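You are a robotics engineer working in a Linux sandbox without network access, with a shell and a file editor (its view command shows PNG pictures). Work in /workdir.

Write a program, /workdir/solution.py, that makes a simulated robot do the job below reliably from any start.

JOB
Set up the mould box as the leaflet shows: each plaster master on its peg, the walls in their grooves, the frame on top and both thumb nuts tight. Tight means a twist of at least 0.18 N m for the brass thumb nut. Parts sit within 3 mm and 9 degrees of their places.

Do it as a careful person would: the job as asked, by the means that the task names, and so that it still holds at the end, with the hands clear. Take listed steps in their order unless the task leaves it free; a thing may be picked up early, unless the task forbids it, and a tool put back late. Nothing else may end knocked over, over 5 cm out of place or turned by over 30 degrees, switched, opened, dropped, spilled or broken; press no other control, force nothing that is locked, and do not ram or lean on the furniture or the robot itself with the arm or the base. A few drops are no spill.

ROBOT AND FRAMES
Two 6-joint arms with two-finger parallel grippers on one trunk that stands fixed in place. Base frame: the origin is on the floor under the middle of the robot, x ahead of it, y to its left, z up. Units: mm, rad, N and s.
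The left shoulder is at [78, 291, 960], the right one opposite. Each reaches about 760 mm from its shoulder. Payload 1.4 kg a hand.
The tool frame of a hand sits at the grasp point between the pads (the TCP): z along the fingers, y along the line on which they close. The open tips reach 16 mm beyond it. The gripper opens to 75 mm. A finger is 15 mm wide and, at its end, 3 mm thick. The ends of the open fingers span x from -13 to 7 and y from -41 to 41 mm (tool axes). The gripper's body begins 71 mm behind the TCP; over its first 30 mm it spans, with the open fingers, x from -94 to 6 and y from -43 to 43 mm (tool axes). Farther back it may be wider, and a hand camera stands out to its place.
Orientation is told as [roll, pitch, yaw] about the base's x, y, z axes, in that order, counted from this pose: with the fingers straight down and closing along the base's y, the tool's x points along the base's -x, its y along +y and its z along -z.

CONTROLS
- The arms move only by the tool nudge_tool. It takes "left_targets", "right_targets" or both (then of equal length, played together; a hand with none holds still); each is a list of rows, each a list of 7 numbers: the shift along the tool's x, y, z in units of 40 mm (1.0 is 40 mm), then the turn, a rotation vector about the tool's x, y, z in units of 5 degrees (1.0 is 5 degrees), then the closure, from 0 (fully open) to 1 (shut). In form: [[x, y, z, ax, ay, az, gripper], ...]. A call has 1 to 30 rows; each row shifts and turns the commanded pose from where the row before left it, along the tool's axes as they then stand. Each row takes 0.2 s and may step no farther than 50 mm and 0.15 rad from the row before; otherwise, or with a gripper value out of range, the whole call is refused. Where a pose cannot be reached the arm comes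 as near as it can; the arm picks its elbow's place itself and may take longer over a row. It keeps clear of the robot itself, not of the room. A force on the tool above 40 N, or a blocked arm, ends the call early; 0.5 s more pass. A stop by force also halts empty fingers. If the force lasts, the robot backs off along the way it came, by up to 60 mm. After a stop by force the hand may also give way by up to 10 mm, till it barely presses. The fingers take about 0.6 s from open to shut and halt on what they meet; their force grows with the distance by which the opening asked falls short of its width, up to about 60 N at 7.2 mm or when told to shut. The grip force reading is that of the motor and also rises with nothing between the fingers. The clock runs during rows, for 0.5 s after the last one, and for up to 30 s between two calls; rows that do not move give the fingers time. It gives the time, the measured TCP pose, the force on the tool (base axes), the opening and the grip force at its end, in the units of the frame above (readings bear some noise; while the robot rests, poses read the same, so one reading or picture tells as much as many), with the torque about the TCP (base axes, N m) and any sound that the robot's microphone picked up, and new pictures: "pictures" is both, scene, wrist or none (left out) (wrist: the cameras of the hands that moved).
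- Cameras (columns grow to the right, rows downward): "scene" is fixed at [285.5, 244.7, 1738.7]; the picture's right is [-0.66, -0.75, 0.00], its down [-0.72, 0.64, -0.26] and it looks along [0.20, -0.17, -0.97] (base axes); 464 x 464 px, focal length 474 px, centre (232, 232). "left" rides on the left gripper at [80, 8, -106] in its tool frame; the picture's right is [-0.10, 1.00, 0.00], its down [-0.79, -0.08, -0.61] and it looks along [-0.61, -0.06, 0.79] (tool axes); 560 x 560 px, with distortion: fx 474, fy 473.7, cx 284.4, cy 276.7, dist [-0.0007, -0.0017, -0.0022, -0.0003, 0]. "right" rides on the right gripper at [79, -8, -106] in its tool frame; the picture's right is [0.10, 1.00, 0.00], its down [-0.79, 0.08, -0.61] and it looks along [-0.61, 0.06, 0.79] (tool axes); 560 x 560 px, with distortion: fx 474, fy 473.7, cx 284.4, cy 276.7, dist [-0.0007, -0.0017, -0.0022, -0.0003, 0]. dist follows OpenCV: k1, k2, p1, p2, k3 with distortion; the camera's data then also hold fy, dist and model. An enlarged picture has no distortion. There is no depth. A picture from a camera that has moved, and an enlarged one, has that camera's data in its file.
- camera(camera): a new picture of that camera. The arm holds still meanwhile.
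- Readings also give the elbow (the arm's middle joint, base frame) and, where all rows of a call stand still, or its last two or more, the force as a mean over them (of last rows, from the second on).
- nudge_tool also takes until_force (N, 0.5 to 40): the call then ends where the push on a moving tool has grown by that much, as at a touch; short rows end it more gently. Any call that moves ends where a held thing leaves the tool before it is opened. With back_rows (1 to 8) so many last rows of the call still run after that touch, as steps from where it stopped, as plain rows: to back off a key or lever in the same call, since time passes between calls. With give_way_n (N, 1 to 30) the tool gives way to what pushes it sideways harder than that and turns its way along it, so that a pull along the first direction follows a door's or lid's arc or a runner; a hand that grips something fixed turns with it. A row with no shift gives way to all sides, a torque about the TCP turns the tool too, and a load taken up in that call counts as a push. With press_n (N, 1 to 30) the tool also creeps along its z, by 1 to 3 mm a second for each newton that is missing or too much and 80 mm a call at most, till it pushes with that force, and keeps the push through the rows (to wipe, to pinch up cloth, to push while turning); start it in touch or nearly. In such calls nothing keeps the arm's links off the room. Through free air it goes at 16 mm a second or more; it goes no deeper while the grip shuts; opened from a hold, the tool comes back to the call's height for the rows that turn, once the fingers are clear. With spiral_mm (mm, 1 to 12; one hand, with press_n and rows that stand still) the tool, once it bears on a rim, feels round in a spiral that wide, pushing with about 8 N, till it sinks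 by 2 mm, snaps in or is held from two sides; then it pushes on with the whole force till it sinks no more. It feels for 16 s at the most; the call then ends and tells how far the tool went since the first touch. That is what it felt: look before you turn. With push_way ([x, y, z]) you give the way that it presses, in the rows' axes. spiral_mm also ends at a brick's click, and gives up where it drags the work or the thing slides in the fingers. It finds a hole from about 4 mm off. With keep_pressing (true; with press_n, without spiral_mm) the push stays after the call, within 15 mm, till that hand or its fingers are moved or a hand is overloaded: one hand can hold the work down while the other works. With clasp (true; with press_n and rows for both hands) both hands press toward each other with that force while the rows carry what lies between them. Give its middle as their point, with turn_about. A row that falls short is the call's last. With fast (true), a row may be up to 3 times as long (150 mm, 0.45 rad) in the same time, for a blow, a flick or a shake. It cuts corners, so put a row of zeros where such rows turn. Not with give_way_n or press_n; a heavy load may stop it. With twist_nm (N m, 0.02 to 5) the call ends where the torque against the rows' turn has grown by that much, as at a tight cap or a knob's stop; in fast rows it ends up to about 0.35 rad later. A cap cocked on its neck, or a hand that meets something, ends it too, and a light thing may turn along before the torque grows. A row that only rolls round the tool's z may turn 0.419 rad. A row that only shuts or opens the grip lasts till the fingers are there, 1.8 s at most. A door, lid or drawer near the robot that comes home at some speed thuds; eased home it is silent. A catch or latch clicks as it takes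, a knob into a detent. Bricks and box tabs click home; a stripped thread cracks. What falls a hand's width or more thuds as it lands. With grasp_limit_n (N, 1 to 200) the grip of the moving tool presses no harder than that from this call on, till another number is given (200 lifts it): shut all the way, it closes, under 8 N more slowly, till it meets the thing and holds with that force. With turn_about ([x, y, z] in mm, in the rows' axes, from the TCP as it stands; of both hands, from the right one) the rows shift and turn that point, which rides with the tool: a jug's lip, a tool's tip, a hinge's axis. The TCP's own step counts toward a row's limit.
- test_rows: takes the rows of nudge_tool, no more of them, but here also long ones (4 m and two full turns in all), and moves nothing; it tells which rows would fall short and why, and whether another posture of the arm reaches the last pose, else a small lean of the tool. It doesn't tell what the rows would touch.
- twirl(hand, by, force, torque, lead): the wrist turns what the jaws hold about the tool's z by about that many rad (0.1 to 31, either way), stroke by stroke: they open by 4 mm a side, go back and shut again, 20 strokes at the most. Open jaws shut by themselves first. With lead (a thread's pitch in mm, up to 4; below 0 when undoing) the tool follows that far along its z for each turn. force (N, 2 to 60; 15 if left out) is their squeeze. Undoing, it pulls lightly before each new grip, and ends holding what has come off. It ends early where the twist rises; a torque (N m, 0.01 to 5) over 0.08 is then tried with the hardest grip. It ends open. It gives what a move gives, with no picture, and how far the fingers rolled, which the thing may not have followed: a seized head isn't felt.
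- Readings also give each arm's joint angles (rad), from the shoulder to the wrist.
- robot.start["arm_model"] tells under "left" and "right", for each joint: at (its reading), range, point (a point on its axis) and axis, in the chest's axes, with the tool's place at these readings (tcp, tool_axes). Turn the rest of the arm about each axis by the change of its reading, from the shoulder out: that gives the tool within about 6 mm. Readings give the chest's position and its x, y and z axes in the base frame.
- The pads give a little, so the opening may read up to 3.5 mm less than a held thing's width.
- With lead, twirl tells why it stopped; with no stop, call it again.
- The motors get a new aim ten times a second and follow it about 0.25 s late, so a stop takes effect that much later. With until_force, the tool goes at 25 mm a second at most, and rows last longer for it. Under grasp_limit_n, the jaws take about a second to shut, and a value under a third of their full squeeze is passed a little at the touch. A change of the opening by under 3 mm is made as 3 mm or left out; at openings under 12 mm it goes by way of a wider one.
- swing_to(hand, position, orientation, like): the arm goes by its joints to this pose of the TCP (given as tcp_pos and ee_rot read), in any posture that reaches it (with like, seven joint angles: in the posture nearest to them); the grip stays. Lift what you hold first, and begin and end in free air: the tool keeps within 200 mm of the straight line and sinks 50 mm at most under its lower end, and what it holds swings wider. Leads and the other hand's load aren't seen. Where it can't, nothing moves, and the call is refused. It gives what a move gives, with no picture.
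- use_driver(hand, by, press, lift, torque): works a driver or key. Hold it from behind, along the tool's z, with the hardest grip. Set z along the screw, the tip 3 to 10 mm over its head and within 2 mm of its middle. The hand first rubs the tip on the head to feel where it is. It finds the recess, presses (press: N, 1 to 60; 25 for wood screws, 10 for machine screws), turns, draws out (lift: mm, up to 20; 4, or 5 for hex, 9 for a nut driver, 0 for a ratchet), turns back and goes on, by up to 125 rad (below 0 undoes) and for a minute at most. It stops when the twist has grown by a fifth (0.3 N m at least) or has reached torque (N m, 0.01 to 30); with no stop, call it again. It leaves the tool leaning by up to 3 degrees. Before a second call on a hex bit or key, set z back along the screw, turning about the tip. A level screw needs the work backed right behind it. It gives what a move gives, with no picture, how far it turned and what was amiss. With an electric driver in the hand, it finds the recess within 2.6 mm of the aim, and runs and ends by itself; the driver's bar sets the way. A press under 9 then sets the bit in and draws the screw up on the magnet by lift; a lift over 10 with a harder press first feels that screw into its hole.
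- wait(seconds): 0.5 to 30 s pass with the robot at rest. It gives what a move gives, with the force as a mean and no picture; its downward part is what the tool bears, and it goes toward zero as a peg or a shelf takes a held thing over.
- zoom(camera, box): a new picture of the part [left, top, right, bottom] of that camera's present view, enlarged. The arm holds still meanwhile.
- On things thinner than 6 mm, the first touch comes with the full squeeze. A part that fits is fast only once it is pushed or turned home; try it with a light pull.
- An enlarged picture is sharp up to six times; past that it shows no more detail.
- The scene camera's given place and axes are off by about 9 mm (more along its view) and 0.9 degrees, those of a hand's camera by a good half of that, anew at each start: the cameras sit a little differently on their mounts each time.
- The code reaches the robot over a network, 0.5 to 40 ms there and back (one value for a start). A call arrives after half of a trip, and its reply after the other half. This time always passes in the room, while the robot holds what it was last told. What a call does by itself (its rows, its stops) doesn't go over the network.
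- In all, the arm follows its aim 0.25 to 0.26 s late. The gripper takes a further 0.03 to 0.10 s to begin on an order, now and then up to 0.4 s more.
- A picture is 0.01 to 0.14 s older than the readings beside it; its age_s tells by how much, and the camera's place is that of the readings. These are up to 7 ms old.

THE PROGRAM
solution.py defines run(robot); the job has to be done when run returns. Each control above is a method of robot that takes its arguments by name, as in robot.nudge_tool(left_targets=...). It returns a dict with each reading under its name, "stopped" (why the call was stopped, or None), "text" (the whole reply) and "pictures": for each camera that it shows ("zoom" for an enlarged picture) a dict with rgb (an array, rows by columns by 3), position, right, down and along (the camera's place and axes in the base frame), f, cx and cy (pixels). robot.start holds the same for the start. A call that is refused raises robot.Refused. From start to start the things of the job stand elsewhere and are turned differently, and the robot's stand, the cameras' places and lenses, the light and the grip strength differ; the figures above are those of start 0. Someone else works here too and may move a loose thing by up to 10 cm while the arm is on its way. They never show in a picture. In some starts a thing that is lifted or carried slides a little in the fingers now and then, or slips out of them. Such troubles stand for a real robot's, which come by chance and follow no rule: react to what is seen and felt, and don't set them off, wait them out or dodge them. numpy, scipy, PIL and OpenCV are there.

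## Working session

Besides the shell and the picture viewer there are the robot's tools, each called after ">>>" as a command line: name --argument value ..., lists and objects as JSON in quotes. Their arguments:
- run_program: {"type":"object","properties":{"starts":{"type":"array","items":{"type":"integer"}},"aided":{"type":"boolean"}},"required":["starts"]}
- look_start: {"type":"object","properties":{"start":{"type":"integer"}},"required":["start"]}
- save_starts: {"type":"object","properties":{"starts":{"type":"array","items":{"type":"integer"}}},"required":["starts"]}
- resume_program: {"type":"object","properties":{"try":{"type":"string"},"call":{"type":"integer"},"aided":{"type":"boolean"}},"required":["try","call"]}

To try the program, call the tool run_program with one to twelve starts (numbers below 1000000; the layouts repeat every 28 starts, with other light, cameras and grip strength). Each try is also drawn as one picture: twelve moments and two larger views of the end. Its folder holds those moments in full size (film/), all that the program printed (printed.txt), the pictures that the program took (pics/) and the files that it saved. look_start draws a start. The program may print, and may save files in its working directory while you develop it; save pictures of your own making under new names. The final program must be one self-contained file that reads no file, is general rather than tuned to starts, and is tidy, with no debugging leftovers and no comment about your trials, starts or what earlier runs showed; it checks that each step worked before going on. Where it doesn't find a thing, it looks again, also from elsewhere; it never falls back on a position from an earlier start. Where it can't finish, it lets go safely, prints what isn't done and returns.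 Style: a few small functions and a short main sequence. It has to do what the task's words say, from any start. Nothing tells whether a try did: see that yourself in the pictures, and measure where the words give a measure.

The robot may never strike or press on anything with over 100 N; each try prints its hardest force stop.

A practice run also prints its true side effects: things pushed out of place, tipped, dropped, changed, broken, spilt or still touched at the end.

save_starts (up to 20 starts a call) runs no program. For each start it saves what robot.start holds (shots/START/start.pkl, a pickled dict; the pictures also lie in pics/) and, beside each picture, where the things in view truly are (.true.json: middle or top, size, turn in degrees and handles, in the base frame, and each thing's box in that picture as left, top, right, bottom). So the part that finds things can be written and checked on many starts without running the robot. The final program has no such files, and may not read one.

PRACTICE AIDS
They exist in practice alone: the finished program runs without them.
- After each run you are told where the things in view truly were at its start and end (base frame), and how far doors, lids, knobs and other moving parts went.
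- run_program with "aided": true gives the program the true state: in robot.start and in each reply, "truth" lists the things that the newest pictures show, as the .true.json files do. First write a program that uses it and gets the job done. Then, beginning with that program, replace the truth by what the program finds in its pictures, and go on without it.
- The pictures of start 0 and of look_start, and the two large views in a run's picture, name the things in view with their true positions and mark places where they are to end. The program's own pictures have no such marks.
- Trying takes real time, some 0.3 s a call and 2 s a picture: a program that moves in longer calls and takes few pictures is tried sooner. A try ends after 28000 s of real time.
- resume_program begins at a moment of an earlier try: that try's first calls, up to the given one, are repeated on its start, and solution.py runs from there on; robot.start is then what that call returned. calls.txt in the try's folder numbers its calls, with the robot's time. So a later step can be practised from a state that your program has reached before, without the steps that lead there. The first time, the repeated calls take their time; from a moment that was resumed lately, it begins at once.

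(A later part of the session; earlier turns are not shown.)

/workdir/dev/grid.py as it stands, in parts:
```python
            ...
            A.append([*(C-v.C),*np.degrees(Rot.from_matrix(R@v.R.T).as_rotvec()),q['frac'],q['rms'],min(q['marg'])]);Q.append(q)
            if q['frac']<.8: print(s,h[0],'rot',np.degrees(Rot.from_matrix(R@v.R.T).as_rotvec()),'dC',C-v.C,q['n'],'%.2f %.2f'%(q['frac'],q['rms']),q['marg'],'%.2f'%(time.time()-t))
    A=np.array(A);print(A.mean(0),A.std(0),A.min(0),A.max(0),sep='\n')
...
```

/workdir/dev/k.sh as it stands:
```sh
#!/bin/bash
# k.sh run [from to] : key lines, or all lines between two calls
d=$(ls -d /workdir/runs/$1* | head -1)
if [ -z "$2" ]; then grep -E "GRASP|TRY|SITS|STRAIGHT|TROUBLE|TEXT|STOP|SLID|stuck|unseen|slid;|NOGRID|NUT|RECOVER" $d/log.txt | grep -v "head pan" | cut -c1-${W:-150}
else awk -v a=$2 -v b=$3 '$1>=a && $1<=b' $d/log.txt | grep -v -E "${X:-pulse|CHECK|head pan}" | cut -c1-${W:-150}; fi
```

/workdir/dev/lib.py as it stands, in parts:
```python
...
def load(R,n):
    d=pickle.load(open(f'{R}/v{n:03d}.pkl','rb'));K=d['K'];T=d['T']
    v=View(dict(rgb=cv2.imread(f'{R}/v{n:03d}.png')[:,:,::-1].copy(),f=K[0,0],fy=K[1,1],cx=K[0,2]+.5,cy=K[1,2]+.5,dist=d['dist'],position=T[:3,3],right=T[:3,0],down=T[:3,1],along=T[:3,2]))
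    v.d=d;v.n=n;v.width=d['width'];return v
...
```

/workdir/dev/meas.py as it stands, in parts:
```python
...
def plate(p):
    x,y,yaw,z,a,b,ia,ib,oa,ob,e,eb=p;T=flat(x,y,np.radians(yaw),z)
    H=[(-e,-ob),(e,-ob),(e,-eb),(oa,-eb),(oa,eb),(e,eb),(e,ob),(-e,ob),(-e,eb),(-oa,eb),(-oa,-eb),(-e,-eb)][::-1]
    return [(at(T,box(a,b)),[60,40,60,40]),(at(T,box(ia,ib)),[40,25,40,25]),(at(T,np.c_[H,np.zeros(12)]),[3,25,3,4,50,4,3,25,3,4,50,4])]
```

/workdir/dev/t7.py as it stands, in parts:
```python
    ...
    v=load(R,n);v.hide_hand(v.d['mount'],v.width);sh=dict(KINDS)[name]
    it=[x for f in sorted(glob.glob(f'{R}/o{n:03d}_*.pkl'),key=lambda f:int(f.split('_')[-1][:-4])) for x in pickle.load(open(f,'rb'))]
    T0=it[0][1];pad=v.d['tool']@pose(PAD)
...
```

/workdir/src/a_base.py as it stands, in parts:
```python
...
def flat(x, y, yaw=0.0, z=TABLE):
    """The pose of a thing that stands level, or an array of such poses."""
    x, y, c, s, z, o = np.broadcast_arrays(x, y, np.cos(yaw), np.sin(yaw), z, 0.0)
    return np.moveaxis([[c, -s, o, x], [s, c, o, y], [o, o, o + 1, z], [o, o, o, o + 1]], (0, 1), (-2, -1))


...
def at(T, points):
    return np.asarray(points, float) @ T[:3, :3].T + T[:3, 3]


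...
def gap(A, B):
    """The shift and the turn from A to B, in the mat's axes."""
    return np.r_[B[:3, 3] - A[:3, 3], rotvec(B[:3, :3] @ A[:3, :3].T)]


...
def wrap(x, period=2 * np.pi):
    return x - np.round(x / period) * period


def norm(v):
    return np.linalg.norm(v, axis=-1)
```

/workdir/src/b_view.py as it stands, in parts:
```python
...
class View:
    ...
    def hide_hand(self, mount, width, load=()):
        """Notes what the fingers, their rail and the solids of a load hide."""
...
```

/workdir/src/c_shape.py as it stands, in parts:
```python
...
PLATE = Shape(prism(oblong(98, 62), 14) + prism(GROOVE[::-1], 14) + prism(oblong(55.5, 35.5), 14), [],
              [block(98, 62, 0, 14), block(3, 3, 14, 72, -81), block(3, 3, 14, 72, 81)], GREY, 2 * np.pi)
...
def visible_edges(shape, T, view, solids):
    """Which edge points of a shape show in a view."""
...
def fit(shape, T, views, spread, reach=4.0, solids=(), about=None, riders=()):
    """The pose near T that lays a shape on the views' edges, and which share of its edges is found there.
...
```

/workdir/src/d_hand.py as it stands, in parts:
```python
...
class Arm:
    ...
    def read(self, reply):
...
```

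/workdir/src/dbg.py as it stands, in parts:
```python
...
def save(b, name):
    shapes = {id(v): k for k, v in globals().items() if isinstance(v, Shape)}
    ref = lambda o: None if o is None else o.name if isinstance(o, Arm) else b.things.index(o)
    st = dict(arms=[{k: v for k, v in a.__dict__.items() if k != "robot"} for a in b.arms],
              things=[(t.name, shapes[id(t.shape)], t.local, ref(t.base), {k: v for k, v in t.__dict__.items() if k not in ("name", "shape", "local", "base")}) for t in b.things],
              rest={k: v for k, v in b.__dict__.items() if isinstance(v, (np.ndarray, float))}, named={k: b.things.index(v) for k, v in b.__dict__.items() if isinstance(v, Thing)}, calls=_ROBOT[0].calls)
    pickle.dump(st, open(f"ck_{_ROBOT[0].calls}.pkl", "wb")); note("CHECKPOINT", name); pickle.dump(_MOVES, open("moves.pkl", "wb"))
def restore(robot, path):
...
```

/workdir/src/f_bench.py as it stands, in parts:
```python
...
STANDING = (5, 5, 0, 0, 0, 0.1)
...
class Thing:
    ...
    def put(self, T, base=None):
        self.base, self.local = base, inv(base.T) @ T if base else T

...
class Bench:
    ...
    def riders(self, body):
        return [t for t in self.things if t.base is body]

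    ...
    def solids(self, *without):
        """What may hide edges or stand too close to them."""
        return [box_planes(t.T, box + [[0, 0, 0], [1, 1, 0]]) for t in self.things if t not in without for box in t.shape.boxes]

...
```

```bash
cd /workdir && W=140 dev/k.sh 034_start43 346 371 | grep -v VIEW | tail -32;  W=140 dev/k.sh 034_start51 357 367; grep -h -A3 "TRY . short" runs/034*/log.txt | grep -E "TRY 0|stuck|down" | cut -c1-100 | head -70
```

```text
352  go (0.4,0.8,0.9) (3,2,1,-3,0,1)
353  grip 0 -> 5.0 56.3
353   grasp miss (0.7,0.4,0.1) (0,-0.1,-0.1)
354  go (2,-0.1,0.5) (0,-2,6,0,0,0)
355  load short wall (-0.1,-0.2,-0.4) (0,0,-0.2) s 0.96 T[-0.4,-0.4,-0.4 y0 t0]
357 left carry (392,67,866) h 876.41 room 19.96 miss (0.1,-0.9,-1.9)
358  slid? (0.1,-0.1,-0.3) (0,0,0) s 0.9 0.9
358  load short wall (0.1,-0.1,-0.3) (0,0,0) s 0.9 T[0.4,0.2,-0.4 y-0 t0]
358  sight plate (0,-0.1,0) (0,0,0) s 0.96 T[0.2,0.5,0.0 y0 t0]
358  sight plate (0,0,0) (0,0,0) s 0.96 T[0.2,0.5,0.0 y0 t0]
359  go (-0.5,0.6,-2.2) (0,-2,-4,3,0,2)
360  slid? (-0.1,0.1,0.1) (0.1,0.1,-0.2) s 0.89 0.89
360  load short wall (-0.1,0.1,0.1) (0.1,0.1,-0.2) s 0.89 T[0.4,-0.6,-0.1 y0 t0]
360  sight plate (0,0,0) (0,0,0) s 0.95 T[0.3,0.5,0.0 y0 t0]
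362   before (0.2,-0.2,46.6) (-0.3,0.1,0.2)
363  go (0.5,-0.2,1.2) (0,-4,11,-10,-1,1)
363   landed (-0.3,-0.3,37.3) (0,-0.2,0.1) 6.54
364  slid? (0,0,0) (0,0,0) s 0.87 0.87
364  load short wall (0,0,0) (0,0,0) s 0.87 T[-0.3,-0.0,-0.8 y0 t0]
364  sight plate (-0.1,0,0) (0,0,0) s 0.71 T[0.2,0.5,0.0 y0 t0]
364   TRY 0 short wall (0.3,-0.8,37.2) (0,-0.3,0.1) depth 6.63 F (-1.5,1.1,-0.7)
365  go (-0.1,1.9,-6.8) (2,-18,4,2,0,2)
365   stuck at 3.31 2.85
366   stuck at 2.29 1.86
367   down (1.5,-0.3,1.6) (0.1,-0.6,0.1) F (-0.5,0.6,5.8)
369  grip 11.5 -> 11.0 0.1
370  go (1.4,-0.4,2.4) (1,3,5,-2,0,0)
371  sight plate (-0.7,0.7,0) (0,0,0) s 0.53 T[-0.5,1.1,0.0 y0 t0]
371 SEATED short wall
371  sight short wall (0.4,-0.5,3.4) (-0.2,-0.4,0.1) s 0.94 T[-0.5,0.2,0.4 y0 t1]
371   SITS short wall True (0.7,0,3.4) (0.2,-0.4,0.1) T[-0.5,0.2,0.4 y0 t1]
371 TROUBLE the short wall is not in its seat
357  VIEW 87  (-0.5,-0.1,-0.2)
357  slid? (-0.1,0,0) (0,0.1,0) s 0.89 0.89
357  load short wall (-0.1,0,0) (0,0.1,0) s 0.89 T[-0.5,-2.0,-0.5 y-0 t1]
357  sight plate (0,-0.1,0) (0,0,0.1) s 0.92 T[0.0,-1.9,0.0 y-0 t0]
359   before (0.5,-0.2,47.2) (-0.4,-0.1,0.1)
360  go (-0.3,0.8,-2.6) (0,-1,-8,7,-2,1)
360   landed (0.2,1,41.1) (0.1,-0.1,0.1) 2.8
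362  VIEW 88  (1.2,-1,0.7)
362  slid? (0.1,0.1,0.2) (0,-0.1,-0.1) s 0.87 0.87
362  load short wall (0.1,0.1,0.2) (0,-0.1,-0.1) s 0.87 T[-0.3,-1.7,-0.6 y-0 t1]
362  sight plate (-2.2,-1.1,0) (0,0,0.1) s 0.61 T[-2.2,-3.1,0.0 y-0 t0]
362   TRY 0 short wall (0.6,-0.9,31.4) (-0.4,-0.9,-0.1) depth 11.91 F (-4.6,4.7,0.1)
363  go (-1.2,1,-3.7) (-1,-3,-9,9,-3,-4)
363   down (-0.4,1.6,-0.3) (0.2,-0.1,-0.2) F (1.5,-1,1.5)
365  grip 11.6 -> 11.2 0.0
366  go (0.2,-0.4,1.6) (0,2,1,-1,0,0)
367  VIEW 89  (-0.2,2.1,-0.5)
367  sight plate (2.3,1.2,0) (0,0,-0.1) s 0.64 T[0.1,-1.9,0.0 y-0 t0]
367 SEATED short wall
367  sight short wall (-0.8,-0.4,3.8) (0.4,-0.3,0.1) s 0.75 T[-0.4,-1.6,3.8 y-0 t0]
367   SITS short wall True (0.9,0,3.8) (-0.2,0.4,0.1) T[-0.4,-1.6,3.8 y-0 t0]
367 TROUBLE the short wall is not in its seat
374   TRY 0 short wall (-0.2,0.8,36.9) (0,0,-0.3) depth 7.05 F (1.4,-0.1,-1.6)
375   down (0.4,-0.8,-1.1) (-0.1,-0.2,-0.3) F (-1.8,1.6,0.3)
429   TRY 0 short wall (4.4,-5.6,33.3) (-1.1,-1.1,0) depth 9.93 F (-7.4,7.3,-0.3)
430   stuck at 7.81 7.79
431   stuck at 6.24 6.08
328   TRY 0 short wall (-0.5,0,37.4) (0.2,0.2,0) depth 6.44 F (0.7,-1.3,-0.7)
329   down (-0.4,-0.1,-0.7) (0.1,0.2,0.1) F (0.9,-0.3,2.6)
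364   TRY 0 short wall (0.3,0.4,38.6) (-0.3,0.1,-0.1) depth 5.32 F (-2.4,1.6,-1.6)
365   down (0,-0.2,-0.8) (0,0.2,-0.1) F (-1.8,1.3,1.8)
550   TRY 0 short wall (0,-0.2,39.8) (-0.1,0,0) depth 4.23 F (1,0.8,-0.5)
551   down (0.5,-0.1,-0.6) (-0.1,0,0) F (-2.9,0.5,2.3)
592   TRY 0 short wall (0.1,0.5,39.1) (0.3,-0.2,0) depth 4.73 F (-3.7,3.7,-0.6)
593   down (-0.6,0,-0.8) (0.1,-0.1,0) F (-5.2,4.7,0.8)
364   TRY 0 short wall (0.3,-0.8,37.2) (0,-0.3,0.1) depth 6.63 F (-1.5,1.1,-0.7)
365   stuck at 3.31 2.85
366   stuck at 2.29 1.86
388   TRY 0 short wall (0.2,-0.4,37.4) (0.1,0,0.1) depth 6.53 F (-1.7,1.7,-2)
389   down (0.5,0.1,-0.9) (0.2,0,0.1) F (-1.5,1.8,1.3)
416   TRY 0 short wall (1.1,0,38.6) (0.2,0,0.1) depth 5.39 F (2.5,-2.6,-0.3)
417   down (0.2,0.1,-0.6) (0,0,0.1) F (2.8,-1.8,1.7)
314   TRY 0 short wall (-4.9,-1.3,33.5) (-0.5,1.2,0.1) depth 9.68 F (1.8,-2.4,1.3)
315   stuck at 6.82 6.59
341   TRY 0 short wall (-0.7,-0.9,37.6) (0.1,0,-0.2) depth 6.37 F (-3.9,7.3,-1.2)
342   stuck at 3.59 3.44
343   down (0.5,-0.2,-1.4) (0,-0.2,-0.2) F (-0.1,0.2,4)
382   TRY 0 short wall (-0.1,0.3,37.4) (-0.1,0,0) depth 6.57 F (-5.9,5.3,-1.6)
383   down (1.5,0,-1) (-0.1,-0.3,-0.1) F (7.2,-6.3,1.5)
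367   TRY 0 short wall (-4.3,-3.6,34.3) (-0.7,0.4,0.2) depth 9.4 F (-4,6.1,0.6)
368   stuck at 7.46 6.87
369   stuck at 5.58 5.05
472   TRY 0 short wall (-0.1,1.1,39.5) (0.1,-0.2,0) depth 4.37 F (2.9,-2.3,0.3)
473   stuck at 8.13 6.84
474   stuck at 6.44 5.24
428   TRY 0 short wall (-0.5,0.2,38.1) (0.1,0.8,-0.1) depth 5.34 F (-3.4,2.1,-0.2)
429   down (0.3,0.4,0.3) (0,0.4,0.1) F (4.4,-5.3,2.9)
450   TRY 0 short wall (0.1,-0.1,38.1) (-0.1,-0.2,0.2) depth 5.74 F (-0.2,-0.2,-0.2)
451   down (-0.3,0,-0.9) (-0.1,-0.2,0) F (-0.3,1,2)
290   TRY 0 short wall (0.5,1.1,38.6) (0.2,-0.3,-0.1) depth 5.13 F (-1,0.2,0.5)
291   down (0.9,0.1,-0.1) (0.1,-0.2,-0.2) F (-2.6,2.5,1.1)
318   TRY 0 short wall (-0.1,-0.9,37.4) (-0.1,-0.2,0) depth 6.49 F (-0.6,0.4,-0.3)
319   down (0.6,0,0) (0,-0.2,0.1) F (-0.3,1.6,4.2)
338   TRY 0 short wall (1.2,-1,37.5) (0.1,-0.2,-0.2) depth 6.34 F (2.8,-1.9,-0.7)
339   down (0.6,0.2,-0.8) (0.2,-0.3,-0.1) F (-0.5,-0.6,0.8)
363   TRY 0 short wall (1.3,-0.7,38) (-0.3,-0.2,0) depth 5.84 F (0.1,-0.3,-0.6)
364   down (-0.7,-0.2,-1.1) (-0.1,0,0) F (-4.7,3.3,0.3)
362   TRY 0 short wall (0.6,-0.9,31.4) (-0.4,-0.9,-0.1) depth 11.91 F (-4.6,4.7,0.1)
363   down (-0.4,1.6,-0.3) (0.2,-0.1,-0.2) F (1.5,-1,1.5)
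459   TRY 0 short wall (-5.6,-0.3,46.8) (0.2,1.4,0.3) depth -3.74 F (-4.5,5,3.8)
621   TRY 0 short wall (-0.1,-2.3,43.3) (-0.1,0.4,0.4) depth 0.4 F (-0.1,-0.3,4.7)
```

```bash
cd /workdir && cat > dev/tw.py <<'EOF'
# tw.py run n... : true walls in the plate's frame
exec(open('/workdir/dev/lib.py').read())
R=glob.glob('/workdir/runs/'+sys.argv[1])[0]
for n in sys.argv[2:]:
    tr=pickle.load(open(f'{R}/v{int(n):03d}.pkl','rb'))['truth'];p=next((t for t in tr if 'plate' in t['name']),None)
    if not p: continue
    P=inv(flat(*p['centre'][:2],np.radians(p['yaw'])));o=[]
    for t in tr:
        if ('mould wall' in t['name'] or 'clamping' in t['name']) and norm(at(P,t['centre'])[:2])<90: o.append('%s %s y%.0f t%s'%(t['name'][0],at(P,t['centre']).round(1),wrap(t['yaw']-p['yaw'],180),t['tilt']))
    print(n,p['centre'][:2],p['yaw'],' | '.join(o))
EOF
grep VIEW runs/034_start43/log.txt | awk '$1>=357 && $1<=372 {printf "%s:%s ",$1,$3}'; echo; python3 dev/tw.py 034_start43 $(seq 88 94); grep VIEW runs/034_start45/log.txt | awk '$1>=300 && $1<=326 {printf "%s:%s ",$1,$3}'; echo;  python3 dev/tw.py 034_start45 $(seq 68 76); python3 dev/tw.py 034_start51 87 88 89; python3 -c "
import pickle;print(pickle.load(open('/workdir/runs/034_start43/v090.pkl','rb'))['truth'][:9])" | cut -c1-1500
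```

```text
358:91 360:92 364:93 371:94 
88 [359.0, 13.0] -140.0 l [ -0.8 -39.8  30. ] y0 t0 | l [-1.3 38.9 30. ] y0 t0
89 [359.0, 13.0] -140.0 l [ -0.8 -39.8  30. ] y0 t0 | l [-1.3 38.9 30. ] y0 t0
90 [359.0, 13.0] -140.0 l [ -0.8 -39.8  30. ] y0 t0 | l [-1.3 38.9 30. ] y0 t0
91 [359.0, 13.0] -140.0 l [ -0.8 -39.8  30. ] y0 t0 | l [-1.3 38.9 30. ] y0 t0 | s [-62.2  -2.6 104. ] y90 t0
92 [359.0, 13.0] -140.0 l [ -0.8 -39.8  30. ] y0 t0 | l [-1.3 38.9 30. ] y0 t0 | s [-59.5  -1.   84. ] y90 t0
93 [359.0, 13.0] -140.0 l [ -0.7 -41.2  30. ] y0 t4 | l [ 0.1 39.1 30. ] y0 t0 | s [-58.9  -0.2  68. ] y90 t0
94 [359.0, 13.0] -140.0 l [ -0.8 -39.8  30. ] y0 t1 | l [-0.2 43.3 30. ] y0 t13 | s [-59.7   0.5  33. ] y90 t1
301:75 304:76 306:77 314:78 321:79 326:80 
68 [359.0, -26.0] 52.0 l [ 0.4 38.4 30. ] y0 t0
69 [359.0, -26.0] 52.0 l [ -1.3 -34.   62. ] y0 t1 | l [ 0.4 38.4 30. ] y0 t0
70 [359.0, -26.0] 52.0 l [  0.5 -36.4  41. ] y0 t1 | l [ 0.4 38.4 30. ] y0 t0
71 [359.0, -26.0] 52.0 l [  0.2 -39.2  30. ] y0 t0 | l [ 0.4 38.4 30. ] y0 t0
72 [359.0, -26.0] 52.0 l [  0.2 -39.2  30. ] y0 t0 | l [ 0.4 38.4 30. ] y0 t0
73 [359.0, -26.0] 52.0 l [  0.2 -39.2  30. ] y0 t0 | l [ 0.4 38.4 30. ] y0 t0
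74 [359.0, -26.0] 52.0 l [  0.2 -39.2  30. ] y0 t0 | l [ 0.4 38.4 30. ] y0 t0
75 [359.0, -26.0] 52.0 l [  0.2 -39.2  30. ] y0 t0 | l [ 0.4 38.4 30. ] y0 t0
76 [359.0, -26.0] 52.0 l [  0.2 -39.2  30. ] y0 t0 | l [ 0.4 38.4 30. ] y0 t0 | s [-60.9   3.2 104. ] y89 t0
87 [355.0, 10.0] 118.0 l [ -1.4 -38.9  30. ] y0 t0 | s [-58.6   0.6  80. ] y90 t1 | l [ 0.5 39.4 30. ] y0 t0
88 [355.0, 10.0] 118.0 l [ -0.1 -40.7  30. ] y0 t5 | s [-58.5   2.8  62. ] y90 t1 | l [ 0.1 40.7 30. ] y0 t3
89 [355.0, 10.0] 118.0 l [ -0.2 -42.9  30. ] y0 t13 | s [-59.5   1.   30. ] y90 t0 | l [ 0.5 39.4 30. ] y0 t0
[{'name': 'grooved mould plate', 'centre': [359.0, 13.0, 776.0], 'size': [196.0, 124.0, 72.0], 'yaw': -140.0, 'tilt': 0, 'foot_top_z': [740.0, 812.0]}, {'name': 'wall block master', 'centre': [390.0, 17.0, 763.0], 'size': [38.0, 13.0, 19.0], 'yaw': 40.0, 'tilt': 0, 'foot_top_z': [754.0, 773.0]}, {'name': 'double step master', 'centre': [347.0, -16.0, 765.0], 'size': [25.0, 25.0, 22.0], 'yaw': -140.0, 'tilt': 0, 'foot_top_z': [754.0, 776.0]}, {'name': 'floor square master', 'centre': [370.0, 44.0, 760.0], 'size': [25.0, 25.0, 12.0], 'yaw': -50.0, 'tilt': 0, 'foot_top_z': [754.0, 766.0]}, {'name': 'long mould wall', 'centre': [334.0, 44.0, 770.0], 'size': [136.0, 6.0, 44.0], 'yaw': 40.0, 'tilt': 0, 'foot_top_z': [748.0, 792.0]}, {'name': 'short mould wall', 'centre': [409.0, 313.0, 767.0], 'size': [76.0, 6.0, 44.0], 'yaw': -88.0, 'tilt': 0, 'foot_top_z': [745.0, 789.0]}, {'name': 'long mould wall', 'centre': [385.0, -16.0, 770.0], 'size': [136.0, 6.0, 44.0], 'yaw': -140.0, 'tilt': 0, 'foot_top_z': [748.0, 792.0]}, {'name': 'short mould wall', 'centre': [365.0, 312.0, 791.0], 'size': [76.0, 6.0, 44.0], 'yaw': -88.0, 'tilt': 0, 'foot_top_z': [769.0, 813.0]}, {'name': 'clamping frame', 'centre':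 [529.0, -143.0, 757.0], 'size': [184.0, 92.0, 6.0], 'yaw': -76.0, 'tilt': 0, 'foot_top_z': [754.0, 760.0]}]
```

```bash
cd /workdir && cat > dev/t12.py <<'EOF'
# plate fits with and without riders
exec(open('/workdir/dev/lib.py').read())
import collections
def views_of(R):
    ck=None
    for l in open(R+'/log.txt'):
        w=l.split()
        if 'CHECKPOINT' in l: ck=int(w[0])
        if w[1]=='VIEW': n=int(w[2])
        if w[1:3]==['sight','plate'] and ck: yield ck,n,int(w[0])
res=collections.defaultdict(list)
for R in [glob.glob('/workdir/runs/'+a)[0] for a in sys.argv[1:]]:
    seen=set()
    for ck,n,call in views_of(R):
        if n in seen: continue
        seen.add(n);b=restore(None,f'{R}/ck_{ck}.pkl');v=load(R,n);v.hide_hand(v.d['mount'],v.width)
        k=len(b.riders(b.plate))
        if k<5 or k>=11 and n%3: continue
        arm=getattr(b,v.d['name']);t=b.load(arm)
        if t:
            if abs(t.width-v.width)>2: continue
            t.put(v.d['tool']@t.local)
        T=next(x[1] for f in sorted(glob.glob(f'{R}/o{n:03d}_*.pkl')) for x in pickle.load(open(f,'rb')) if x[0]=='PLATE')
        b.plate.put(T);G=T@flat(.7,-.7,0.003,0)
        A,sa=b.fit(b.plate,G,[v],STANDING,3);B,sb=fit(PLATE,G,[v],STANDING,3,b.solids(b.plate))
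        m=visible_edges(PLATE,T,v,b.solids(b.plate)).sum()
        res[k].append((sa,sb,norm(gap(A,B)[:2]),m))
        if sb<.66 or norm(gap(A,B)[:2])>.8: print(R[-2:],call,n,k,'%.2f %.2f'%(sa,sb),gap(A,B)[:2],m)
for k in sorted(res): print(k,len(res[k]),*[np.percentile(np.array(res[k])[:,j],[0,10,50,100]) for j in range(4)])
EOF
export OMP_NUM_THREADS=1 OPENBLAS_NUM_THREADS=1; (python3 dev/t12.py 034_start4{0,1,2,3,4} > /tmp/o1 2>&1 &  python3 dev/t12.py 034_start{46,48,49,50} > /tmp/o2 2>&1; wait); tail -32 /tmp/o1; tail -22 /tmp/o2
```

```text
42 673 174 9 0.57 0.96 [ 0.22 -1.03] 84
42 677 175 9 0.53 0.96 [ 0.23 -1.04] 82
42 679 176 9 0.57 0.96 [ 0.22 -1.03] 84
42 685 177 9 0.54 0.96 [ 0.22 -1.05] 83
42 687 178 9 0.59 0.96 [ 0.24 -1.05] 83
42 694 179 9 0.58 0.95 [-0.1  -0.81] 81
42 718 184 10 0.67 0.70 [ 0.68 -1.09] 56
42 720 185 10 0.68 0.76 [ 0.27 -0.99] 54
42 728 186 10 0.64 0.72 [ 0.39 -1.  ] 57
42 885 198 11 0.73 0.73 [ 0.3 -0.8] 37
42 941 201 11 0.73 0.72 [ 0.31 -0.84] 37
42 993 204 11 0.70 0.72 [ 0.5  -0.96] 36
42 1050 207 11 0.69 0.73 [ 0.46 -0.96] 35
43 451 116 7 0.63 0.64 [-0.53  0.55] 94
43 600 159 7 0.61 1.00 [ 0.47 -0.75] 94
44 462 118 9 0.66 0.95 [0.86 0.19] 68
44 464 119 9 0.60 0.93 [0.85 0.17] 68
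44 471 120 9 0.57 0.91 [0.79 0.19] 63
44 510 129 11 0.81 0.77 [0.81 0.15] 71
44 666 138 11 0.88 0.56 [-0.61 -1.77] 24
44 701 141 11 0.84 0.60 [-0.15 -0.79] 18
44 747 144 11 0.81 0.60 [-0.05 -0.78] 18
44 798 147 11 0.80 0.67 [ 0.02 -0.83] 18
44 838 150 11 0.52 0.82 [1.26 0.2 ] 73
44 890 153 11 0.76 0.67 [-0.22 -0.93] 19
5 15 [0.84 0.87 0.94 0.97] [0.93 0.94 0.96 0.98] [0.02 0.04 0.08 0.38] [ 91.   97.2 123.  169. ]
6 15 [0.68 0.73 0.9  0.95] [0.86 0.89 0.98 0.99] [0.04 0.05 0.25 1.41] [ 56.   68.8 103.  122. ]
7 15 [0.43 0.61 0.85 0.94] [0.64 0.82 0.98 1.  ] [0.04 0.11 0.22 0.89] [39. 44. 61. 99.]
8 11 [0.38 0.4  0.76 0.9 ] [0.17 0.81 0.89 0.99] [0.14 0.2  0.61 5.03] [ 1. 23. 29. 47.]
9 19 [0.53 0.54 0.58 0.67] [0.72 0.78 0.96 0.97] [0.82 0.86 1.06 1.08] [ 63.  68.  82. 103.]
10 9 [0.64 0.67 0.7  0.83] [0.7  0.71 1.   1.  ] [0.69 0.7  1.07 1.28] [24. 28. 35. 57.]
11 25 [0.52 0.68 0.73 0.88] [0.35 0.41 0.73 1.  ] [0.25 0.36 0.86 1.87] [18.  18.4 37.  73. ]
50 622 153 10 0.78 0.99 [0.35 0.91] 103
50 630 154 10 0.78 0.99 [0.34 0.92] 96
50 632 155 10 0.78 0.99 [0.34 0.9 ] 103
50 639 156 10 0.79 0.99 [0.33 0.9 ] 97
50 641 157 10 0.77 0.99 [0.35 0.91] 103
50 643 158 10 0.75 0.99 [0.34 0.9 ] 97
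50 645 159 10 0.80 0.99 [0.34 0.92] 103
50 651 160 10 0.79 0.99 [0.33 0.92] 97
50 653 161 10 0.79 0.99 [0.33 0.9 ] 102
50 671 165 11 0.80 0.99 [0.48 0.78] 30
50 727 168 11 0.80 0.99 [0.51 0.81] 31
50 778 171 11 0.79 0.99 [0.5  0.79] 32
50 821 174 11 0.64 0.99 [0.45 0.69] 79
50 876 177 11 0.63 0.99 [0.43 0.68] 78
50 1030 186 11 0.65 0.99 [-0.16  1.06] 32
5 15 [0.67 0.72 0.87 0.94] [0.54 0.64 0.9  0.99] [0.01 0.02 0.11 0.37] [ 62.   76.6  98.  190. ]
6 12 [0.5  0.66 0.88 0.94] [0.9  0.92 0.96 0.99] [0.07 0.07 0.16 1.09] [ 37.   57.1 102.  141. ]
7 12 [0.56 0.76 0.8  0.93] [0.16 0.89 0.97 1.  ] [0.03 0.03 0.15 0.68] [45.  48.9 61.  75. ]
8 30 [0.23 0.38 0.43 0.88] [0.   0.14 0.19 0.99] [0.11 0.27 0.83 6.21] [ 0.  23.  34.5 71. ]
9 26 [0.58 0.58 0.75 0.81] [0.82 0.86 0.89 0.99] [0.29 0.65 0.86 1.24] [ 49.   49.5  56.  103. ]
10 20 [0.64 0.67 0.78 0.87] [0.76 0.88 0.99 0.99] [0.12 0.42 0.93 0.98] [ 60.   68.4  97.  104. ]
11 34 [0.54 0.6  0.67 0.8 ] [0.78 0.87 0.94 1.  ] [0.05 0.42 0.83 1.33] [22.  24.  57.5 84. ]
```

```bash
cd /workdir && for s in 42 50; do echo == $s; W=120 dev/k.sh 034_start$s | grep -v -E "SITS (long|wall b|dou|col|floor)" | sed -n '/GRASP short wall/,$p' | grep -v "NUT turns" | uniq | head -48; done
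```

```text
== 42
457 GRASP short wall left cost 0.65 at (535.1,265.7) lean 0.0 to (444.3,260.1)
471   slid; miss (-10.7,-0.9,-2.7) (0.1,2.3,-0.4) F (1.8,0.1,-0.5,0,0,0)
476 GRASP long wall left cost 0.98 at (478.1,262.9) lean 0.0 to (440.1,49.2)
495   TRY 0 long wall (-0.2,-0.3,0.5) (-0.2,-0.2,0) depth 5.25 F (2.9,-1.8,-0.1)
500 GRASP long wall left cost 0.7 at (520.2,265.4) lean 0.0 to (367.2,76.8)
524   TRY 0 long wall (0.3,-0.1,0.5) (0,0,0) depth 5.43 F (0,-0.3,0)
529 GRASP short wall left cost 4.84 at (436.5,261.3) lean 0.0 to (425.4,117.5)
550   TRY 0 short wall (0,-0.2,39.8) (-0.1,0,0) depth 4.23 F (1,0.8,-0.5)
555   SITS short wall True (0,0,-0.3) (0.4,0.1,0.1) T[0.5,-1.1,-0.3 y-0 t0]
555   SITS short wall True (0.1,0,-0.2) (0.4,0.2,0.1) T[0.6,-1.1,-0.2 y-0 t0]
555 GRASP short wall left cost 0.59 at (393.7,258.9) lean 0.0 to (597.6,270.2)
565   slid; miss (8,-0.7,-0.9) (-0.1,-1.5,0.1) F (-10.1,1.3,0.2,-0.1,0,-0.1)
570 GRASP short wall left cost 5.09 at (525,267.1) lean 0.0 to (382.5,7.4)
592   TRY 0 short wall (0.1,0.5,39.1) (0.3,-0.2,0) depth 4.73 F (-3.7,3.7,-0.6)
597   SITS short wall True (0,0,-0.4) (0.1,0,0) T[1.5,-1.5,-0.4 y-0 t0]
597   SITS short wall False (0,0,0) (0,0,0) T[0.5,-1.6,0.0 y1 t0]
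597   SITS short wall True (0,0,-0.4) (0.1,0,0) T[1.5,-1.5,-0.4 y-0 t0]
597 GRASP frame right cost 8.8 at (541.9,-208.6) lean 0.0 to (403.7,62.8)
622   TRY 0 frame (-0.8,0.4,6.5) (-0.3,0,-0.1) depth 13.33 F (-2.6,-3.6,-1.5)
627   SITS frame True (0,0,0.1) (-0.1,0,0) T[0.5,-1.8,0.1 y-0 t0]
627 GRASP thumb nut left cost 0.37 at (326.5,149) lean 0.0 to (432.4,139.1)
652   TRY 0 thumb nut (-0.7,-0.3,8.4) (0.1,0.8,0) depth -0.56 F (0.6,-0.8,7)
662   TRY 1 thumb nut (-0.9,-0.8,8.3) (0,0.3,0.2) depth -0.38 F (-1.2,0,5.6)
671   TRY 2 thumb nut (-0.9,3.3,8.2) (-0.2,0,0) depth -0.23 F (3.2,-1.8,4)
677   TRY 3 thumb nut (0,-0.8,8.1) (0,0.6,0) depth -0.27 F (0.1,0.5,6.3)
685   TRY 4 thumb nut (-1.3,-1.1,8.6) (0.2,0.7,0.1) depth -0.78 F (-4.9,2.3,5)
694   TRY 5 thumb nut (0.9,0.6,0.3) (0.4,-0.5,-0.3) depth 7.48 F (-4,2,-2.2)
699   SITS thumb nut True (0.6,0.5,0.4) (-0.1,0.1,-0.1) T[0.8,-1.4,0.9 y15 t0]
699 GRASP thumb nut right cost 0.37 at (375.1,-93.7) lean 0.0 to (374.1,-11.6)
728   TRY 0 thumb nut (-0.6,0.5,0.3) (-0.1,0.1,0) depth 7.61 F (-2.9,-2.1,2)
733   SITS thumb nut True (0.8,0.1,0) (-0.3,0.2,0) T[0.8,-0.9,0.5 y15 t0]
733 NUT left 1.2 -2.9
878 NUT left 1.6 -2.5
1066 NUT left 1.2 -2.9
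1117 NUT left 1.6 -2.5
== 50
317 GRASP short wall left cost 4.83 at (434.6,448.3) lean 0.0 to (430.9,157)
338   TRY 0 short wall (1.2,-1,37.5) (0.1,-0.2,-0.2) depth 6.34 F (2.8,-1.9,-0.7)
343   SITS short wall True (0,0,-0.1) (0.3,0,0) T[0.7,0.6,-0.1 y1 t0]
343   SITS short wall True (0.1,0,0) (0.3,0.1,0) T[0.8,0.6,-0.0 y1 t0]
343 GRASP short wall left cost 4.85 at (476.6,448.5) lean 0.0 to (376.2,52.2)
363   TRY 0 short wall (1.3,-0.7,38) (-0.3,-0.2,0) depth 5.84 F (0.1,-0.3,-0.6)
368   SITS short wall True (0,0,-0.2) (0.1,0,0) T[1.5,0.3,-0.2 y-0 t0]
368   SITS short wall True (-0.1,0,-0.3) (0.1,-0.1,0) T[1.4,0.3,-0.3 y-0 t0]
368   SITS short wall False (0,0,0) (0,0,0) T[0.7,1.1,0.0 y-0 t0]
368 GRASP frame right cost 16.26 at (629.1,-0.7) lean 0.6 to (405.3,109)
398   TRY 0 frame (-0.5,-1,20.3) (1.1,0,0.4) depth -1.26 F (-0.6,0.6,6.2)
408   TRY 1 frame (2,0.3,19.9) (1.1,-0.4,-0.1) depth -1.33 F (-1.6,-1.9,5.8)
417   TRY 2 frame (0.5,0.7,19.8) (0.4,-0.4,-0.4) depth -0.76 F (-3.3,-3.5,0.9)
427   TRY 3 frame (4,0.1,19.2) (1.3,-1.1,0.3) depth -1.95 F (-1.2,-0.2,7.1)
437   TRY 4 frame (2.3,0.2,19.5) (1.5,-0.8,0.3) depth -1.93 F (-2.8,-3.4,6.5)
447   TRY 5 frame (4.1,3.8,19.5) (1.6,-0.9,0) depth -2.2 F (-3.2,-4.1,6.2)
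457   TRY 6 frame (1.8,-2,19.5) (1.9,-0.5,0.6) depth -1.91 F (-1.7,0.1,6.9)
467   TRY 7 frame (4.2,4.1,19.5) (1.3,-0.8,-0.1) depth -1.74 F (-3.8,-5.1,6)
467 TROUBLE the frame would not go in
474 TROUBLE the plate is not where it was
478 TROUBLE there is no room to stand the frame
553   TRY 0 frame (0.9,0.1,11.6) (-0.1,-0.1,-0.1) depth 8.09 F (1.6,1.8,-1.5)
558   SITS frame True (0,0,0) (0.2,0,0) T[1.2,1.1,0.0 y0 t0]
558 GRASP thumb nut left cost 0.36 at (386.9,292.1) lean 0.0 to (449.7,191)
583   TRY 0 thumb nut (-0.7,0.7,2.5) (0.2,0,-0.1) depth 5.45 F (-2.8,1.2,-0.6)
588   SITS thumb nut True (-0.9,0.2,0) (0.2,-0.3,-0.1) T[1.0,1.4,0.5 y-15 t0]
588 GRASP thumb nut left cost 3.59 at (670.4,148.7) lean 0.72 to (536,260)
608 GRASP thumb nut left cost 0.4 at (531.9,262.1) lean 0.0 to (373.8,47.5)
622  load SLID thumb nut (0,0,-3) (0,0,0) ncc 0.06 0.04 T[1.1,1.2,-3.1 y-15 t1]
630   TRY 0 thumb nut (1.5,-1.4,7.9) (-0.6,0.5,0.4) depth -0.1 F (1.8,-1.3,7)
639   TRY 1 thumb nut (-1.6,-0.9,7.9) (-0.2,0.5,0) depth -0.08 F (-3,2.3,5.8)
641  load SLID thumb nut (0,0,-3.5) (0,0,0) ncc 0.04 0.01 T[0.6,0.9,-3.9 y-14 t1]
643   TRY 2 thumb nut (1,1,2.3) (-0.7,-0.2,-0.2) depth 5.47 F (1.7,-0.7,0.1)
651   TRY 3 thumb nut (0.6,-1.2,7.8) (-0.6,0.7,0.5) depth -0.09 F (-4.5,2.7,4.1)
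660   TRY 4 thumb nut (0.2,-0.3,0.5) (0.1,-0.3,0) depth 7.45 F (1.8,-1,-0.2)
665   SITS thumb nut True (-0.5,0,0.3) (0.2,-0.4,0) T[0.1,0.8,0.8 y-15 t0]
665 NUT left 1.8 -2.3
815 NUT left 1.4 -2.7
1005 NUT left 1.8 -2.3
1059 NUT left 1.4 -2.7
```

```bash
cd /workdir && W=125 dev/k.sh 034_start50 368 417 | grep -v -E "slid\?| go " | tail -38; W=125 dev/k.sh 034_start50 540 553 | grep -v -E "slid\?| go "
```

```text
377  VIEW 95  (1.8,-0.5,1.2)
377  sight frame (0.1,0,0) (0,0,0) s 0.91 T[0.3,1.0,0.0 y0 t0]
383  grip 0 -> 38.8 41.5
383   grasp miss (-2.1,-1.2,-2.2) (0.7,-0.2,0.1)
385  VIEW 96  (1.6,-0.1,2.4)
385  load frame (0,0,-2.4) (-0.4,0,-0.2) s 0.78 T[0.5,1.7,-0.2 y0 t2]
387 right carry (366,48,854) h 784.18 room 9.22 miss (6.2,7.2,7.7)
388  VIEW 97  (-0.8,-1.5,0.4)
388  load frame (0.4,-0.2,-0.2) (0,0.1,-0.2) s 0.95 T[1.5,0.8,0.4 y-0 t2]
388  sight plate (0.4,0.3,0) (0,0,0.2) s 0.88 T[1.0,1.1,0.0 y-0 t0]
388  sight plate (0,0,0) (0,0,0) s 0.88 T[1.0,1.1,0.0 y-0 t0]
390  VIEW 98  (0.1,-0.7,0.1)
390  load frame (0,0,0.9) (0.4,-0.4,0.1) s 0.88 T[1.2,0.7,0.4 y-0 t2]
390  sight plate (0,0.1,0) (0,0,0.1) s 0.84 T[1.0,1.2,0.0 y-0 t0]
395   before (0.8,-0.4,20.7) (-0.2,-0.2,-0.1)
396   landed (0.8,1.3,19.8) (0.3,-0.2,-0.1) -0.32
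398  VIEW 99  (-1.4,2.1,1.1)
398  load frame (0,0.1,0.1) (0.1,0,0.1) s 0.93 T[1.3,1.1,0.3 y0 t1]
398  sight plate (-0.4,-2.5,0) (0,0,-0.1) s 0.42 T[-5.4,-11.4,0.0 y1 t0]
398   TRY 0 frame (-0.5,-1,20.3) (1.1,0,0.4) depth -1.26 F (-0.6,0.6,6.2)
400  VIEW 100  (0.1,-1,-1.4)
400  load frame (-0.1,0.1,0.1) (0,0,0) s 0.88 T[1.4,1.1,-0.1 y0 t2]
400  sight plate (-0.2,-1.6,0) (0,0,-0.2) s 0.38 T[-5.2,-10.4,0.0 y1 t0]
405   before (0.9,-0.1,21.9) (0.1,-0.4,-0.2)
406   landed (1.9,-0.9,19.1) (0.2,-0.5,-0.1) 0.01
408  VIEW 101  (0.1,0.7,1.4)
408  load frame (0.1,0,0) (0,0,0) s 0.94 T[1.3,1.3,-0.1 y-0 t1]
408  sight plate (0.7,-0.4,0) (0,0,-0.3) s 0.42 T[-4.3,-9.3,0.0 y1 t0]
408   TRY 1 frame (2,0.3,19.9) (1.1,-0.4,-0.1) depth -1.33 F (-1.6,-1.9,5.8)
410  VIEW 102  (0.1,-0.4,-1.4)
410  load frame (0.1,0,0) (0,0,0) s 0.94 T[1.2,1.3,-0.2 y-0 t2]
410  sight plate (1,0.4,0) (0,0,-0.4) s 0.43 T[-4.0,-8.4,0.0 y1 t0]
415   before (1.5,-0.8,21.6) (-0.2,-1.4,-0.2)
416   landed (0.3,0.1,18.9) (0,-0.8,-0.3) -0.18
417  VIEW 103  (0.2,-0.3,0.5)
417  load frame (0.1,-0.1,0.5) (0.2,-0.6,0) s 0.95 T[1.4,0.4,-0.2 y-0 t0]
417  sight plate (0.2,-1.4,0) (0,0,-0.4) s 0.45 T[-5.9,-11.2,0.0 y1 t0]
417   TRY 2 frame (0.5,0.7,19.8) (0.4,-0.4,-0.4) depth -0.76 F (-3.3,-3.5,0.9)
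540 right carry (280,-385,990) h 986.78 room 25.0 miss (0.2,2.4,3.5)
541  VIEW 132  (-0.1,-2.1,-2.4)
541  there? plate (6.4,10.8,0) 0.78
541  found thumb nut 0.87 T[0.2,0.8,0.5 y-14 t0]
541  found thumb nut 0.93 T[0.7,1.4,0.5 y14 t0]
543 right carry (372,59,854) h 853.61 room 19.84 miss (2.8,0.5,1.3)
544  VIEW 133  (-4,2.5,1.7)
544  load frame (0,0,-0.1) (0,0.1,0) s 0.95 T[1.3,1.0,-0.3 y0 t1]
544  sight plate (0.4,-0.1,0) (0,0,-0.2) s 0.87 T[0.8,0.8,0.0 y-0 t0]
544  sight plate (0,0,0) (0,0,0) s 0.87 T[0.8,0.8,0.0 y-0 t0]
546  VIEW 134  (0.4,-0.6,0)
546  load frame (0,0,0) (0,0,0) s 0.94 T[1.2,1.1,0.3 y0 t1]
546  sight plate (0.1,0.1,0) (0,0,0.3) s 0.85 T[0.8,0.9,0.0 y0 t0]
551   before (1.2,-0.4,19.5) (0.1,0.2,0.1)
552   landed (1,0.3,11.8) (-0.1,-0.2,0) 7.8
553  VIEW 135  (-0.1,0,-0.3)
553  load frame (0.1,0,0.1) (0,0,0) s 0.93 T[1.6,0.9,-0.4 y0 t0]
553  sight plate (0,-0.2,0) (0,0,0.1) s 0.69 T[0.9,0.7,0.0 y0 t0]
553   TRY 0 frame (0.9,0.1,11.6) (-0.1,-0.1,-0.1) depth 8.09 F (1.6,1.8,-1.5)
```

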